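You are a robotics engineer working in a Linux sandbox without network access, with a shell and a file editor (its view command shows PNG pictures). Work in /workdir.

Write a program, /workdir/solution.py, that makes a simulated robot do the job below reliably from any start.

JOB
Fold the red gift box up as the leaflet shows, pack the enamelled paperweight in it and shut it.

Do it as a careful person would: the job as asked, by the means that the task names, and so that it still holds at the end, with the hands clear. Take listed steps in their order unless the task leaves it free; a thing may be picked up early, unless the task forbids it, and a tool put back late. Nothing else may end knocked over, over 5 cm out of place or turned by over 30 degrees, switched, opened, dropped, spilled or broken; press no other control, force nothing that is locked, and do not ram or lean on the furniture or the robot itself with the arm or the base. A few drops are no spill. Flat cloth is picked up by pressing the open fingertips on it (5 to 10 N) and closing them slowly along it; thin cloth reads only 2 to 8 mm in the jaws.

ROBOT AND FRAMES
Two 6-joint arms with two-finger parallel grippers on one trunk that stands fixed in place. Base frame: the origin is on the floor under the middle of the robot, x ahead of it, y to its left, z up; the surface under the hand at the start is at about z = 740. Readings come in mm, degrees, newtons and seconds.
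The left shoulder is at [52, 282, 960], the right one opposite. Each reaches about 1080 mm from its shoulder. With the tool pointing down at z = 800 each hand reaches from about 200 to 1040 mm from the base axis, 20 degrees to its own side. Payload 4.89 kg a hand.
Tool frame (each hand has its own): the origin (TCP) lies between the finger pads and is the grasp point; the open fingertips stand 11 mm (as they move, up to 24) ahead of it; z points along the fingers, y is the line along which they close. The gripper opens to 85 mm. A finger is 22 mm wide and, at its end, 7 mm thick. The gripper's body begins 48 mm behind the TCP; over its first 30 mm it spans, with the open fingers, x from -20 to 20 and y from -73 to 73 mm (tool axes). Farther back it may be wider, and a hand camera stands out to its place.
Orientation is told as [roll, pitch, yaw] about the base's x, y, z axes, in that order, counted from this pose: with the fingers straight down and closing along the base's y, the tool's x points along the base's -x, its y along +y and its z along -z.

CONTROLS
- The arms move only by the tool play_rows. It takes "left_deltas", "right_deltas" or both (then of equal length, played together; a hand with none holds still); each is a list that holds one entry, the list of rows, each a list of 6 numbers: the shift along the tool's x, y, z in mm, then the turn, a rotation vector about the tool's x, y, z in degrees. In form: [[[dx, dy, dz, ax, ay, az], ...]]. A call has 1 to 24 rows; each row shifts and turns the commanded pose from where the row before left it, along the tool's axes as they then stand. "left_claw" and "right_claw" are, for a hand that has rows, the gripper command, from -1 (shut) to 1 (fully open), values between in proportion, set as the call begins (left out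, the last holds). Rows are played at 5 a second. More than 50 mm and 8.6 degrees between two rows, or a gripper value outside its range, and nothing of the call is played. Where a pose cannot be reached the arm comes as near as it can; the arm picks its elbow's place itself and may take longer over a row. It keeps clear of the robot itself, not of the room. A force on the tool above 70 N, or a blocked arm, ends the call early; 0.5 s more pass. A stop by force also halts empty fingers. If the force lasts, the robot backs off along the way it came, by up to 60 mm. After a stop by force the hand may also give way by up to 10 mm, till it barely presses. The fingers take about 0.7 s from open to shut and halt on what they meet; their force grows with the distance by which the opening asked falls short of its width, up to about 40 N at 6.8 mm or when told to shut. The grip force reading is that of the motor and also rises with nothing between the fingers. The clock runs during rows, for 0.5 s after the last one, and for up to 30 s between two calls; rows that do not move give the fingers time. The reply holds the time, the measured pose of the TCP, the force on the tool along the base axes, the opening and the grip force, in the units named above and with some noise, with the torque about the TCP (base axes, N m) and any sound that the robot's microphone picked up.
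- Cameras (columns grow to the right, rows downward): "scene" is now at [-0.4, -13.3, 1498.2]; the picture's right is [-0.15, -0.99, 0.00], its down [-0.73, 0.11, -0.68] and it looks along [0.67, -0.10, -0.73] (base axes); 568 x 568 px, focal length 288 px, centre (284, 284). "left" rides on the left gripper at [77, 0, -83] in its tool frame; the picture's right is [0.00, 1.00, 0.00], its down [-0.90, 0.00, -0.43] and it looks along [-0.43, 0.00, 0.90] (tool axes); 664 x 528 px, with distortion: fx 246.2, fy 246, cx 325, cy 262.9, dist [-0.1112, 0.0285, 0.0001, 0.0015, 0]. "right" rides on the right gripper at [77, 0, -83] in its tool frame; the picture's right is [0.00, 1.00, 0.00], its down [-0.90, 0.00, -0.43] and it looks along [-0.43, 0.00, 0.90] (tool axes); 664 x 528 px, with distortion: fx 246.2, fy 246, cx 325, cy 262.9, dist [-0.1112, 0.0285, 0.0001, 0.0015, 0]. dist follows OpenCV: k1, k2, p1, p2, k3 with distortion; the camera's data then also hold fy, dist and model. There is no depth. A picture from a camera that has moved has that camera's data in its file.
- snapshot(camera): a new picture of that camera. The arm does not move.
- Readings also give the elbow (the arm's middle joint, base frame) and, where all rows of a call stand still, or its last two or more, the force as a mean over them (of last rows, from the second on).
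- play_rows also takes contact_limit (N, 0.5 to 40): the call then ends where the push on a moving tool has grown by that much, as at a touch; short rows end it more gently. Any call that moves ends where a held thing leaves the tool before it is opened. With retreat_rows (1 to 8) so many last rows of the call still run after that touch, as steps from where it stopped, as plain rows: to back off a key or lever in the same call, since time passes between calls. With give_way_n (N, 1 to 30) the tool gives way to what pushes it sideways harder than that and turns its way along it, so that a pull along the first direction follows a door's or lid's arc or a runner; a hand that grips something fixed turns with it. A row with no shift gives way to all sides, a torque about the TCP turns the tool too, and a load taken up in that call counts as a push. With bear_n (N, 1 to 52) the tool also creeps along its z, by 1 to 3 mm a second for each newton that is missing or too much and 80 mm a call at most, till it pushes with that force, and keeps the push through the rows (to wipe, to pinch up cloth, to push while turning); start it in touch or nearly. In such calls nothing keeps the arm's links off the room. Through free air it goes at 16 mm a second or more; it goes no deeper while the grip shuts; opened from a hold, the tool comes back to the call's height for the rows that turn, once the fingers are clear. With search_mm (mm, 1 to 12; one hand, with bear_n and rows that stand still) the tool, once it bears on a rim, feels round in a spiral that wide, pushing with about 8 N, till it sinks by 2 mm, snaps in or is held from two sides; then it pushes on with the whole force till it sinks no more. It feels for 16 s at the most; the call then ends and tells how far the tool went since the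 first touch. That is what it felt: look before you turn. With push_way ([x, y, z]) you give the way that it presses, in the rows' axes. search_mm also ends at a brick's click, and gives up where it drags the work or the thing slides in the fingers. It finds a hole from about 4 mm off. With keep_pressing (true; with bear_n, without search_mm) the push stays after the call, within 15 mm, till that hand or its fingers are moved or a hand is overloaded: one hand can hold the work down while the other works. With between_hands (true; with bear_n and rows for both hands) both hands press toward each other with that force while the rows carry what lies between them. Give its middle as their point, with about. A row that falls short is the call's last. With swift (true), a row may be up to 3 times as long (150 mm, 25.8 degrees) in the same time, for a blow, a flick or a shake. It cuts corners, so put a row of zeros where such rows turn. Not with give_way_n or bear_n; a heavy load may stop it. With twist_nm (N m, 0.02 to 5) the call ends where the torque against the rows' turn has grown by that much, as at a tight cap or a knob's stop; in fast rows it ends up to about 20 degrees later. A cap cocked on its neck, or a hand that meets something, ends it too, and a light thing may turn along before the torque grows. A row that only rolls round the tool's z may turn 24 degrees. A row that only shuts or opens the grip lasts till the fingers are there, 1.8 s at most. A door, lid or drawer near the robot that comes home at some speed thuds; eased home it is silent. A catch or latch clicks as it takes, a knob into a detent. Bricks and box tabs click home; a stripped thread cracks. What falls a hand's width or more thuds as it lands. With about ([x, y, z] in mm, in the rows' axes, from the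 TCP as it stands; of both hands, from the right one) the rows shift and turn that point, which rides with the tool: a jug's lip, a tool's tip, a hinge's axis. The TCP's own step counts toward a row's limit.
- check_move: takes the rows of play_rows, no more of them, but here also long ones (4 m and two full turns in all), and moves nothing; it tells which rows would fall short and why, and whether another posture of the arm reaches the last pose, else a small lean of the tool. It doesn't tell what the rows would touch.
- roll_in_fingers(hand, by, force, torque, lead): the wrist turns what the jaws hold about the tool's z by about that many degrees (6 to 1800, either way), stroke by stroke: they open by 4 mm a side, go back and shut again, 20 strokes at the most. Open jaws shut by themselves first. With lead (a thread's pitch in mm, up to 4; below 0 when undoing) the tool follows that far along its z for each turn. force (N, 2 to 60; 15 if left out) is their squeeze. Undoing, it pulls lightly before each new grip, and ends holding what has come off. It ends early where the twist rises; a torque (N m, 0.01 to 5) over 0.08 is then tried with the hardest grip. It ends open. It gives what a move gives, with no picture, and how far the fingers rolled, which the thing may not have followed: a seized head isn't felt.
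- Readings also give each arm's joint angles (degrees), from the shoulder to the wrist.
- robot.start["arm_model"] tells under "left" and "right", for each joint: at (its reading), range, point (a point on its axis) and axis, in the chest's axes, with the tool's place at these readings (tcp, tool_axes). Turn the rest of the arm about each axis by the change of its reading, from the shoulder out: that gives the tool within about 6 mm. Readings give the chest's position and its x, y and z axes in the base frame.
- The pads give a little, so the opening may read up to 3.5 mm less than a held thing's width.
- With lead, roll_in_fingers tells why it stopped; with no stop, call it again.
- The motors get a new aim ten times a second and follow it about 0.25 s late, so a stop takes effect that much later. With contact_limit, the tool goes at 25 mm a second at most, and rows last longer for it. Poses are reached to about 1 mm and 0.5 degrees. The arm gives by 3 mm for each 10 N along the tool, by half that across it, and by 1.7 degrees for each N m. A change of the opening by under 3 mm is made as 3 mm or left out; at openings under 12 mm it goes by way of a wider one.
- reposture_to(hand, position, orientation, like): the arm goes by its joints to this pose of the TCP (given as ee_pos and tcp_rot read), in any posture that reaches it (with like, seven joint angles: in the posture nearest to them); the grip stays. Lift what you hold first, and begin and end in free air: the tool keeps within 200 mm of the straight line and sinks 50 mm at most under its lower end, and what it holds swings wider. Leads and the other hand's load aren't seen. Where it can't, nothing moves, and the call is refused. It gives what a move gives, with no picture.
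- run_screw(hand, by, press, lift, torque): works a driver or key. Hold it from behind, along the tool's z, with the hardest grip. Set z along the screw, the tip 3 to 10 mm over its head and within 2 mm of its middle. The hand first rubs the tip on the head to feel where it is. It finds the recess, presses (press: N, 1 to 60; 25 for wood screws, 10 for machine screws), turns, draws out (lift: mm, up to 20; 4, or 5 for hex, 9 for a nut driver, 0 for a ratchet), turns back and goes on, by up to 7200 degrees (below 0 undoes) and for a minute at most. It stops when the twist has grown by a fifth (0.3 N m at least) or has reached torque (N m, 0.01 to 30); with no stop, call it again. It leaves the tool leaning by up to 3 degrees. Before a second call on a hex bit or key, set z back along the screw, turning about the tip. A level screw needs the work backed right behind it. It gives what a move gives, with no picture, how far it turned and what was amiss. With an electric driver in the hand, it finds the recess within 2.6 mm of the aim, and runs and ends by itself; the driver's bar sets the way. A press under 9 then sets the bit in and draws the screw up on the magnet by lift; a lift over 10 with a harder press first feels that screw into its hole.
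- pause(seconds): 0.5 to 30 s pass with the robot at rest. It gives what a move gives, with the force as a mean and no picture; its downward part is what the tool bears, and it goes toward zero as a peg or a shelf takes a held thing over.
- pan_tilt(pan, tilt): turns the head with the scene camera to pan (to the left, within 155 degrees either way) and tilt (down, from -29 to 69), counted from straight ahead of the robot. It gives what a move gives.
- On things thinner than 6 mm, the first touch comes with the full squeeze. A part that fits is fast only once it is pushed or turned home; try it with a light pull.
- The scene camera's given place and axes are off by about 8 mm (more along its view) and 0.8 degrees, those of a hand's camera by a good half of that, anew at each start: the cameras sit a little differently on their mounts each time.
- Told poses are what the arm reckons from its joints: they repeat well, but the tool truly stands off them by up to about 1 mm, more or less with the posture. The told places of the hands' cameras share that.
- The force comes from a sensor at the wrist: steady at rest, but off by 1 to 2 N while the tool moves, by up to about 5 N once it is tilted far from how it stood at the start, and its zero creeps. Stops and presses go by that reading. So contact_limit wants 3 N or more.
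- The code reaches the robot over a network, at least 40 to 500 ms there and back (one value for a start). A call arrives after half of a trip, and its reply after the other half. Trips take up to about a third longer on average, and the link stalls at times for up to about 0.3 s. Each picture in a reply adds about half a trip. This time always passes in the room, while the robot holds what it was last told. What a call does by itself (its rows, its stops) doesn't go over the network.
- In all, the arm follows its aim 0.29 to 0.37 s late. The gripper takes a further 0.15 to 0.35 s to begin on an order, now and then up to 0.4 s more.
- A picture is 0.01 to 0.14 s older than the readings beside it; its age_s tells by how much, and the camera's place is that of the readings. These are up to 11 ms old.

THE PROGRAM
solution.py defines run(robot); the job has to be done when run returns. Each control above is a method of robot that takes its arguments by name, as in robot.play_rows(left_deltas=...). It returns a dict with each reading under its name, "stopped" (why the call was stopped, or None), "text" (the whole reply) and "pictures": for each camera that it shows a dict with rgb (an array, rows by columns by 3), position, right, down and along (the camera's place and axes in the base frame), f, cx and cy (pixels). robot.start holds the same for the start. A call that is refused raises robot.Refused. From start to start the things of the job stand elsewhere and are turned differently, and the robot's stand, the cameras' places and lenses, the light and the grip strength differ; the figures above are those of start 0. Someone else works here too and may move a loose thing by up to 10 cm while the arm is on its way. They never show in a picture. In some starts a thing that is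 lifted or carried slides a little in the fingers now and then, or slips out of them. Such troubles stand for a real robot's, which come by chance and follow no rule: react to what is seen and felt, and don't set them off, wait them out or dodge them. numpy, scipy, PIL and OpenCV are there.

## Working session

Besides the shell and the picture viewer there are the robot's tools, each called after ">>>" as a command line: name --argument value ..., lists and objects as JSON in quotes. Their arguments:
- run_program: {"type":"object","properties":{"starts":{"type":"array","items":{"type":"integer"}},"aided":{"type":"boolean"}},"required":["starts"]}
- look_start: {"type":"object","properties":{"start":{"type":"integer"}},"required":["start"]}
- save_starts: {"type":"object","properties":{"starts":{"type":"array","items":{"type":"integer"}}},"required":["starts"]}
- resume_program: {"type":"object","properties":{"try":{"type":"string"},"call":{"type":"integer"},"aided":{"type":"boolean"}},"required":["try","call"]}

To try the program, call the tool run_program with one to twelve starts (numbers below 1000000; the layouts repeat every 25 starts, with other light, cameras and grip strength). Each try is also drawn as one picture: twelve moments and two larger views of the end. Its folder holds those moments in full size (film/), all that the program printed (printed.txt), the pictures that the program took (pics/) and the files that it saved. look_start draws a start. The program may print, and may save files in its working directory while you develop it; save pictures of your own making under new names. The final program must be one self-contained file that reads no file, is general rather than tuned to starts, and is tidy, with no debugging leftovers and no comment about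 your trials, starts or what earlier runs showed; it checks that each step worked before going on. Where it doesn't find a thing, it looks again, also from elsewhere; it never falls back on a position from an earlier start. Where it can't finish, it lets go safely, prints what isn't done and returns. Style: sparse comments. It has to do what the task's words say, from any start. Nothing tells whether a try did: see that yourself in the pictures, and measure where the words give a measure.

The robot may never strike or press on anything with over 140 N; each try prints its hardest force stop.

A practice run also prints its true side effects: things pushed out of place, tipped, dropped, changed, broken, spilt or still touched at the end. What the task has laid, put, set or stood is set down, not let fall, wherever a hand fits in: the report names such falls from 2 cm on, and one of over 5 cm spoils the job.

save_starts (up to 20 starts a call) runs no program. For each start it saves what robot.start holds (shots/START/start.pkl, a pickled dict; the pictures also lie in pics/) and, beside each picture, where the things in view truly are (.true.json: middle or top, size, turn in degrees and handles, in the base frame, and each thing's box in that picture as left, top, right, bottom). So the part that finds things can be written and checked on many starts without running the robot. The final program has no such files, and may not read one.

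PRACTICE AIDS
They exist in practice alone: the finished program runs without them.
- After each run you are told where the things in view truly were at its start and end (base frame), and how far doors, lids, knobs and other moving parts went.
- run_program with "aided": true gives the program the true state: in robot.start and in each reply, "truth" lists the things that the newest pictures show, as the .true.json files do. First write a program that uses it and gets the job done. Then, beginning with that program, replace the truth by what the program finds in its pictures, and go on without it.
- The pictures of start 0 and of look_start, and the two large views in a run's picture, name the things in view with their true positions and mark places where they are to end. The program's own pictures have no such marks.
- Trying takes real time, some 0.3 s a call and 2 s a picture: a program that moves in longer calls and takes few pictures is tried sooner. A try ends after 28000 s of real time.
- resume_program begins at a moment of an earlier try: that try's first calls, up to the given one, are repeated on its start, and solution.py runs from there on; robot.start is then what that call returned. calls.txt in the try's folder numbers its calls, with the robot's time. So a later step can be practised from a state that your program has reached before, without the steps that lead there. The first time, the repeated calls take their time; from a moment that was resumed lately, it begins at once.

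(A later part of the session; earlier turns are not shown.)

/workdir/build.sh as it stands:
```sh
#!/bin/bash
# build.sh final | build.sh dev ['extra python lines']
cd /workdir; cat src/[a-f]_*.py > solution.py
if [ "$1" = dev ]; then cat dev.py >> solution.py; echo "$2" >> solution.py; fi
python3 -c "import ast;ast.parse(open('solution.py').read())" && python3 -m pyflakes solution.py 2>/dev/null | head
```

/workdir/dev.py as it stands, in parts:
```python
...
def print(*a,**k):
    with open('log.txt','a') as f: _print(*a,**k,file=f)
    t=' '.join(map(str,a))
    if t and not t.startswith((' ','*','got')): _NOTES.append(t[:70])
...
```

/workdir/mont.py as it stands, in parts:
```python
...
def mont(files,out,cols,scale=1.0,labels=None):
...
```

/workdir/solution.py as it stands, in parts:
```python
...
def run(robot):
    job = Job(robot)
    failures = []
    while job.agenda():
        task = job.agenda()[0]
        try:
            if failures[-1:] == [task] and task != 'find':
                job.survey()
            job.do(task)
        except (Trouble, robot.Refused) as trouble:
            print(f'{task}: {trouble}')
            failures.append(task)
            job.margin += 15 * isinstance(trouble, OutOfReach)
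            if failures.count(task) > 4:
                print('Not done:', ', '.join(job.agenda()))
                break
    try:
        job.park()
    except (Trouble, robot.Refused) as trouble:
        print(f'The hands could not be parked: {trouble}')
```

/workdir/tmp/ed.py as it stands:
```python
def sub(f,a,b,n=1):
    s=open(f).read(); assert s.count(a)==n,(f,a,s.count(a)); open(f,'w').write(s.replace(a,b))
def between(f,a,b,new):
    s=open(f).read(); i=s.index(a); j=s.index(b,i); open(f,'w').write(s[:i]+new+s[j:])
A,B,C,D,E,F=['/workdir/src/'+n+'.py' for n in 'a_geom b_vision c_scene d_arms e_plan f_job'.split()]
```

View /workdir/tmp/a.png

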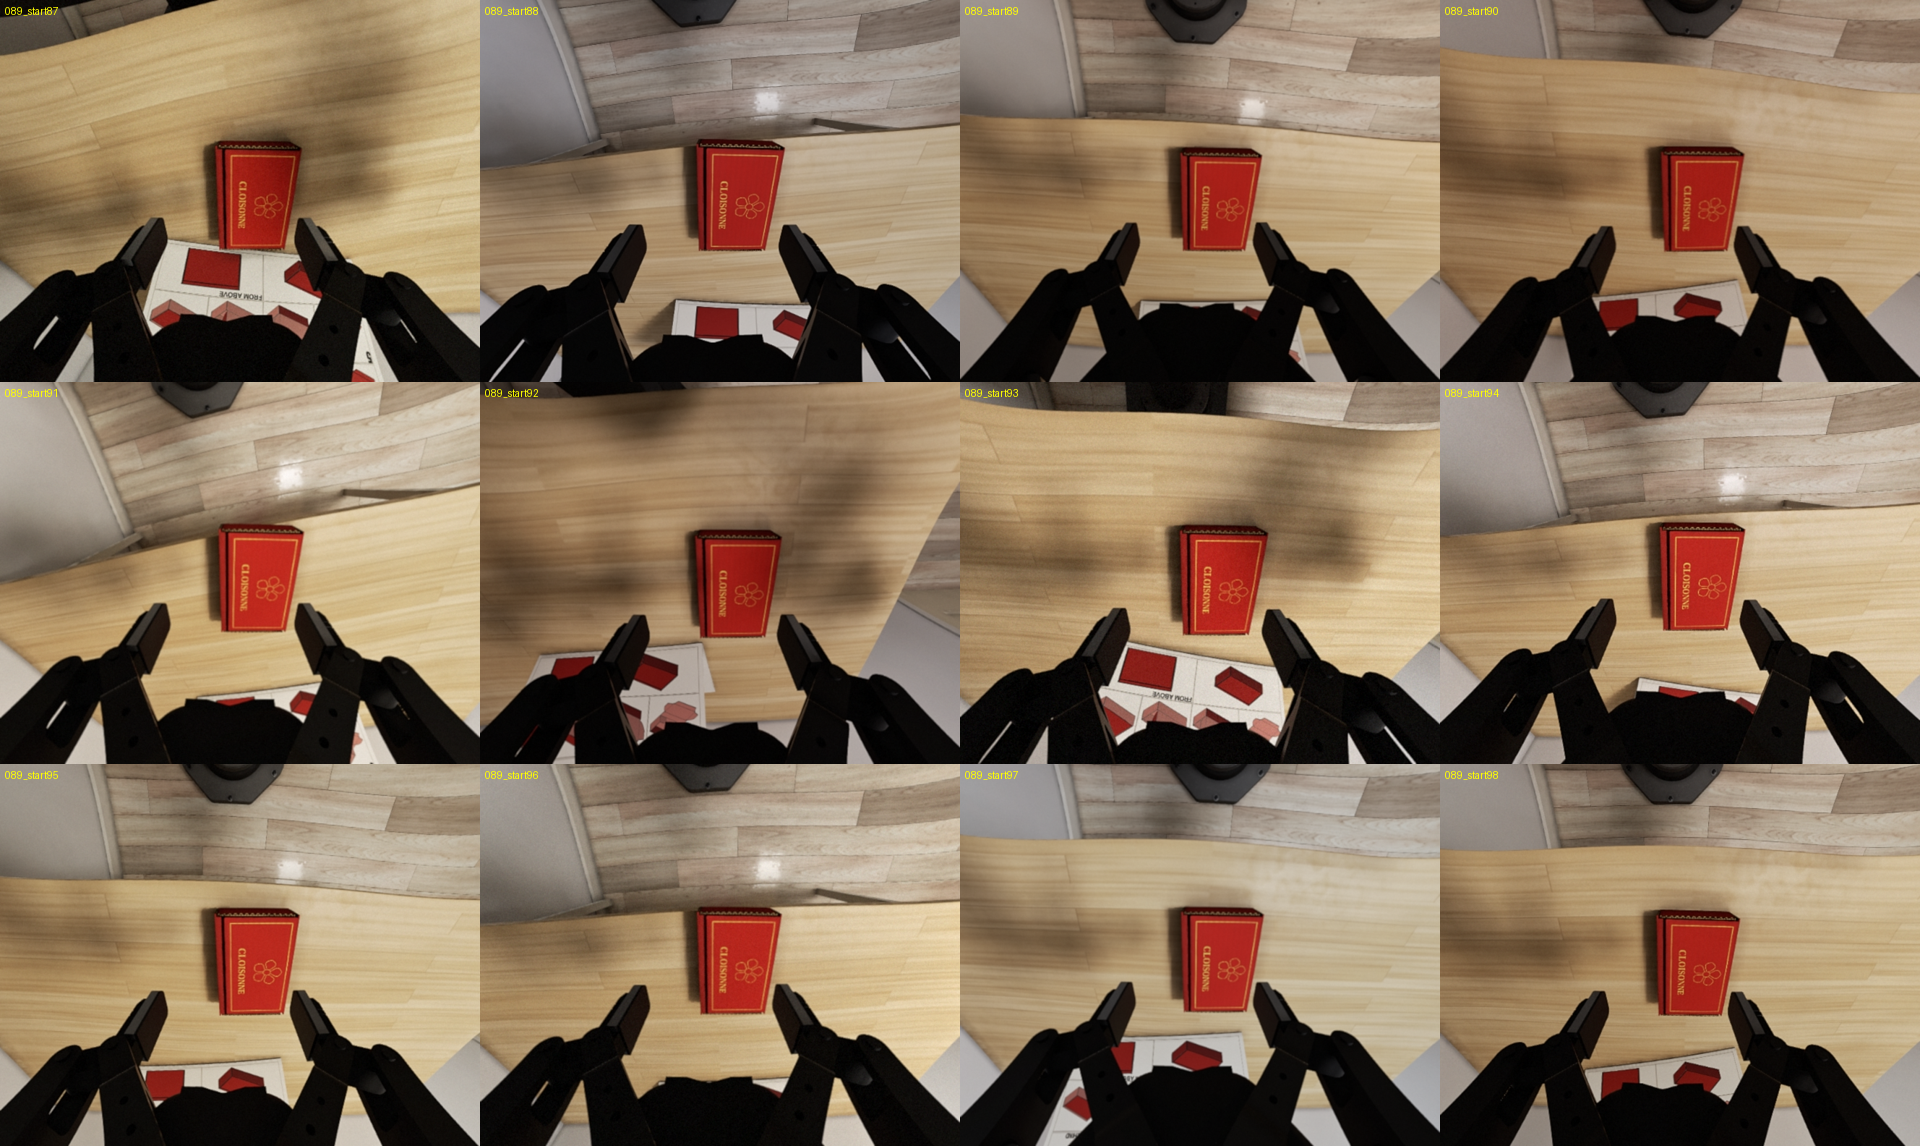

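```bash
cd /workdir && ls runs/089_start95/pics | tail -40 | tr '\n' ' '; echo; ls runs/089_start97/pics | tail -24 | tr '\n' ' '; cat mont.py | head -30; grep -n "left the tool" runs/089_start95/calls.txt runs/089_start97/calls.txt | cut -c1-250
```

```text
454_right.json 454_right.png 456_right.json 456_right.png 458_right.json 458_right.png 472_scene.json 472_scene.png 475_left.json 475_left.png 480_right.json 480_right.png 485_right.json 485_right.png 487_right.json 487_right.png 489_right.json 489_right.png 505_scene.json 505_scene.png 508_left.json 508_left.png 513_right.json 513_right.png 518_right.json 518_right.png 520_right.json 520_right.png 522_right.json 522_right.png 535_right.json 535_right.png 539_right.json 539_right.png 548_left.json 548_left.png 561_right.json 561_right.png 577_right.json 577_right.png 
412_right.json 412_right.png 424_scene.json 424_scene.png 427_right.json 427_right.png 430_right.json 430_right.png 433_right.json 433_right.png 435_right.json 435_right.png 437_right.json 437_right.png 450_right.json 450_right.png 454_right.json 454_right.png 463_left.json 463_left.png 476_right.json 476_right.png 492_right.json 492_right.png import sys,cv2,numpy as np
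def mont(files,out,cols,scale=1.0,labels=None):
    ims=[cv2.imread(f) if isinstance(f,str) else f for f in files]
    ims=[cv2.resize(i,None,fx=scale,fy=scale,interpolation=cv2.INTER_AREA if scale<1 else cv2.INTER_CUBIC) for i in ims]
    h=max(i.shape[0] for i in ims);w=max(i.shape[1] for i in ims)
    rows=(len(ims)+cols-1)//cols
    M=np.zeros((rows*h,cols*w,3),np.uint8)
    for k,i in enumerate(ims):
        r,c=divmod(k,cols);M[r*h:r*h+i.shape[0],c*w:c*w+i.shape[1]]=i
        if labels: cv2.putText(M,str(labels[k]),(c*w+4,r*h+16),0,0.55,(0,255,255),2)
    cv2.imwrite(out,M)
```

```bash
cd /workdir && python3 - <<'E'
from mont import mont
import glob
a=sorted(glob.glob('runs/089_start95/pics/*_right.png'))
a=[f for f in a if 415<int(f.split('/')[-1][:3])<540]
b=sorted(glob.glob('runs/089_start97/pics/*_right.png'))
b=[f for f in b if 405<int(f.split('/')[-1][:3])<455]
fs=a+b
mont(fs,'tmp/a.png',6,0.48,[f.split('/')[1][-2:]+' '+f.split('/')[-1][:3] for f in fs])
print(len(fs))
E
```

```text
28
```

View /workdir/tmp/a.png

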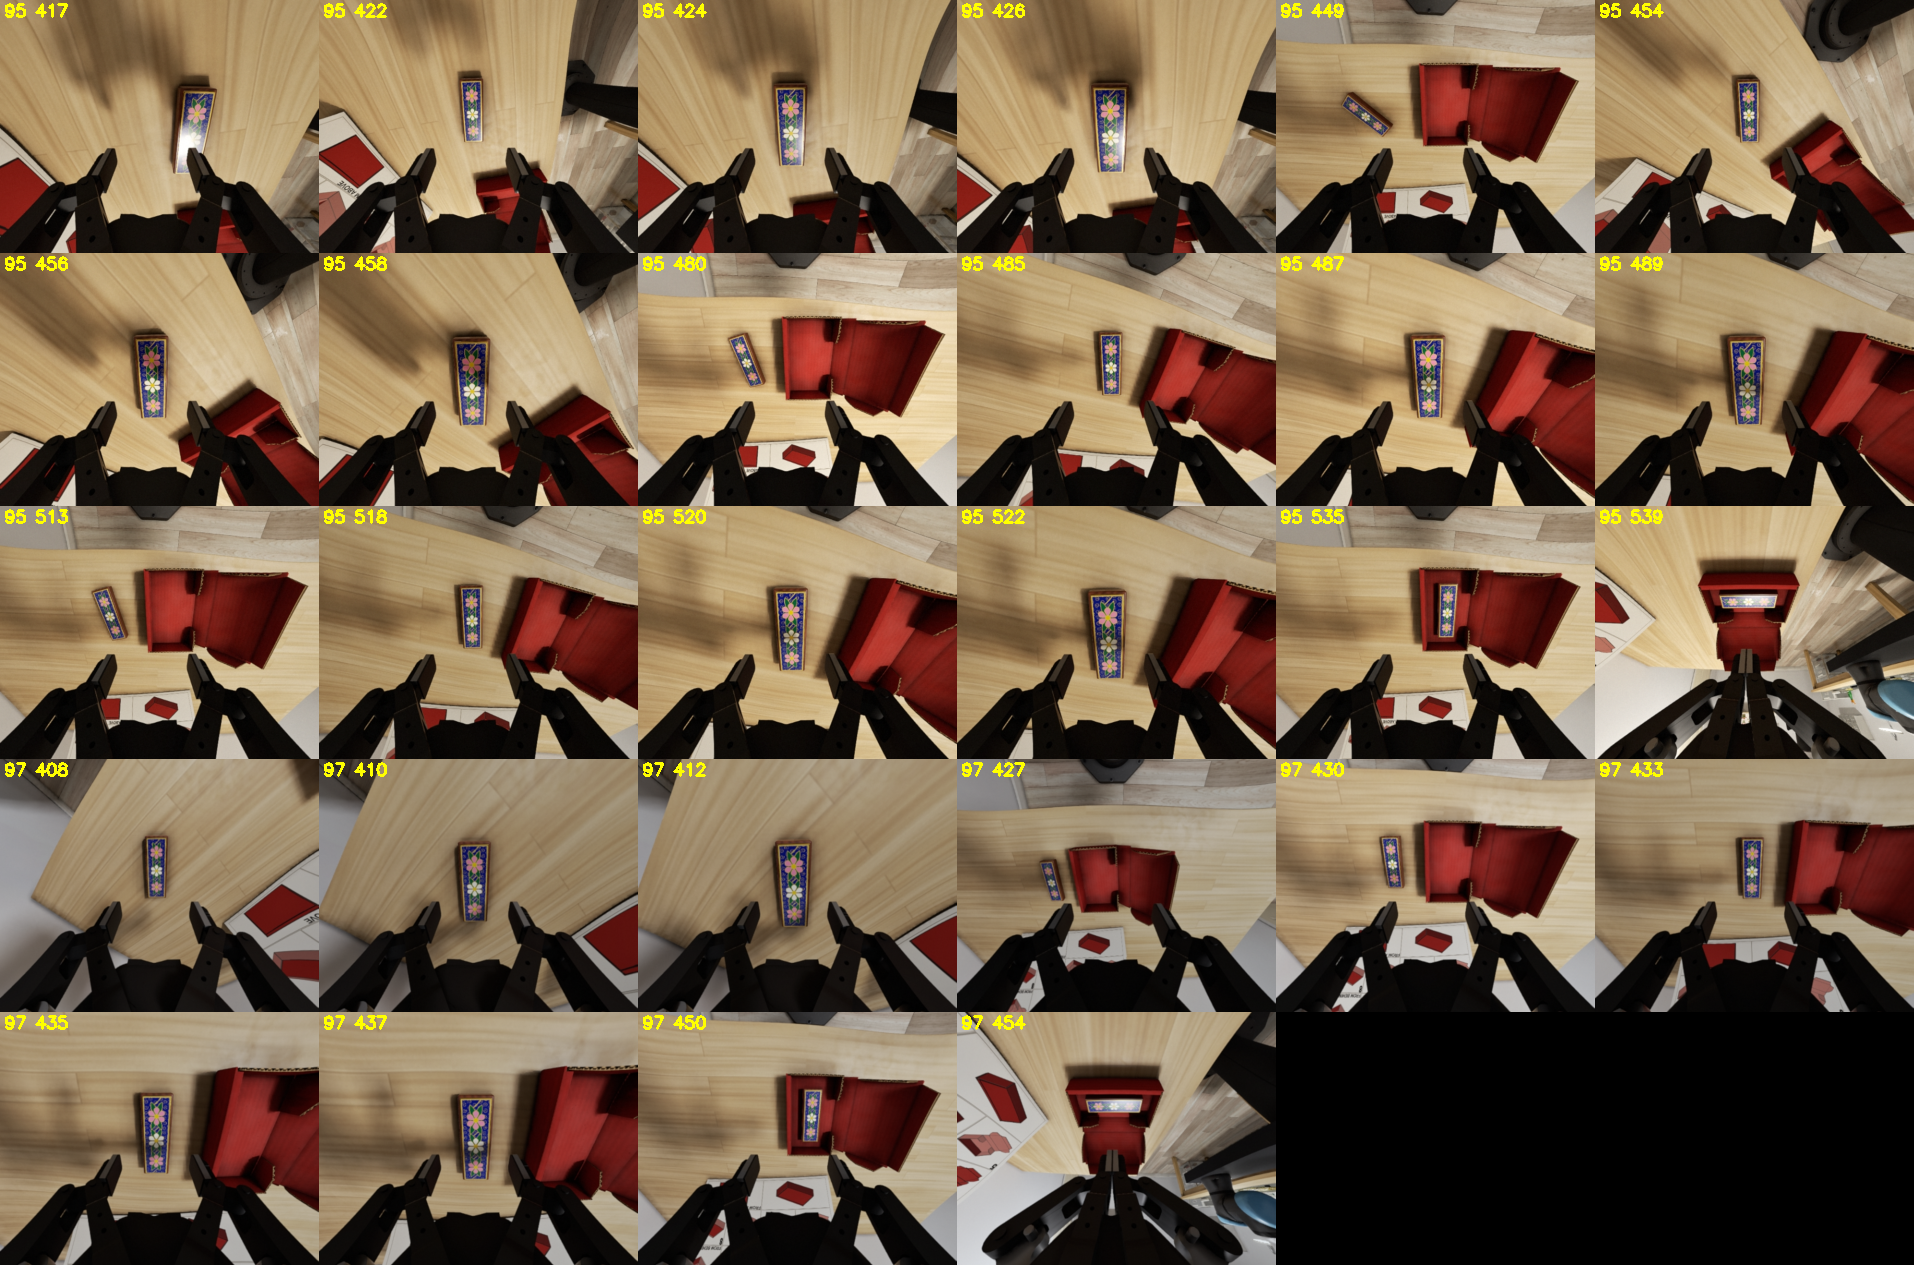

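```bash
cd /workdir && awk '$1>=486 && $1<=506' runs/089_start95/calls.txt | cut -c1-220; sed -n 646,665p src/f_job.py; grep -n "carrying" -B3 -A12 src/d_arms.py | sed -n 1,90p
```

```text
486 782.6 s play_rows
487 782.6 s snapshot
488 783.4 s check_move
489 787.2 s play_rows
490 787.3 s snapshot
491 787.6 s check_move
492 788.9 s play_rows
493 790.0 s play_rows
494 791.0 s play_rows
495 792.3 s play_rows
496 793.8 s play_rows
497 793.9 s check_move
498 797.3 s play_rows
499 797.4 s snapshot
500 797.8 s check_move
501 799.5 s play_rows
502 799.5 s check_move
503 805.0 s play_rows
504 805.9 s play_rows
505 807.2 s play_rows
506 808.7 s play_rows
    def lower(self, hand, z):
        arms = self.arms
        for limit in (4, 6, 8):
            if arms.width(hand) < 15:
                raise Trouble('the paperweight slipped out')
            arms.move(hand, at_height(arms.aim[hand], z - TABLE - 3), step=5, contact_limit=limit, carrying=True)
            if arms.measured(hand)[2] < z + 4:
                break
        if arms.measured(hand)[2] > z + 17:
            raise Trouble('something is in the way of the paperweight')

    # ---- shutting

    def cover_finger(self, y, z):
        """Left hand, open and leaning: its upper finger at (y, z), its lower one behind the back wall."""
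        (c, s), short = cs(35), short_tips(60)
        return self.box.pose(0, y + 33.5 * c - short * s, z - 33.5 * s - short * c, 180, 0, 35)

    def ajar(self, angle):
        c, s = cs(angle)
120-        if 'would fall short' in verdict:
121-            raise OutOfReach(verdict)
122-
123:    def move(self, hand, *poses, step=45.0, opening=None, rest=0, carrying=False, **options):
124-        """Go straight from pose to pose; tells whether a contact limit ended the move."""
125-        path = [self.aim[hand]]
126-        for pose in poses:
127-            gap = unwound(hand, pose) - path[-1]
128-            count = max(np.linalg.norm(gap[:3]) / step, (abs(gap[3]) + np.linalg.norm(gap[4:])) / 8, 1)
129-            path += list(np.linspace(path[-1], path[-1] + gap, int(np.ceil(count)) + 1)[1:])
130-        if 'bear_n' not in options and np.linalg.norm(wrist(path[-1]) - wrist(path[0])) > 100:
131-            self.check(hand, path)
132-        path = path[1:] + path[-1:] * rest
133-        if opening is not None:
134-            options[hand + '_claw'] = opening / 42.5 - 1
135-        while path:
--
140-            self.aim[hand] = self.measured(hand) if stopped or short or 'bear_n' in options else part[-1]
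141-            if short:
142-                raise OutOfReach(short.group())
143:            if stopped and 'held thing' in stopped and not carrying:
144-                # Card that springs off an open finger is reported like a dropped thing.
145-                row = re.search(r'row (\d+)', stopped)
146-                path = part[int(row.group(1)) - 1 if row else -1:] + path
147-                path.insert(0, (self.aim[hand] + path[0]) / 2)
148-            elif stopped and 'as was asked' in stopped:
149-                return True
150-            elif stopped:
151-                raise Trouble(stopped)
152-        return False
153-
154-    def settle(self, hand, *poses, **options):
155-        """A move that ends in free air, where the aim is tied to the measured pose again."""
```

```bash
cd /workdir && python3 - <<'E'
import sys; sys.path.insert(0,'tmp')
from ed import *
sub(F,"            if failures.count(task) > 4:\n","            if failures.count(task) > (9 if task == 'pack' else 4):\n")
E
./build.sh final && diff -r src old/src_088; cp -r src old/src_090; tail -22 solution.py
```

```text
diff -r src/f_job.py old/src_088/f_job.py
744c744
<             if failures.count(task) > (9 if task == 'pack' else 4):
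---
>             if failures.count(task) > 4:


def run(robot):
    job = Job(robot)
    failures = []
    while job.agenda():
        task = job.agenda()[0]
        try:
            if failures[-1:] == [task] and task != 'find':
                job.survey()
            job.do(task)
        except (Trouble, robot.Refused) as trouble:
            print(f'{task}: {trouble}')
            failures.append(task)
            job.margin += 15 * isinstance(trouble, OutOfReach)
            if failures.count(task) > (9 if task == 'pack' else 4):
                print('Not done:', ', '.join(job.agenda()))
                break
    try:
        job.park()
    except (Trouble, robot.Refused) as trouble:
        print(f'The hands could not be parked: {trouble}')
```

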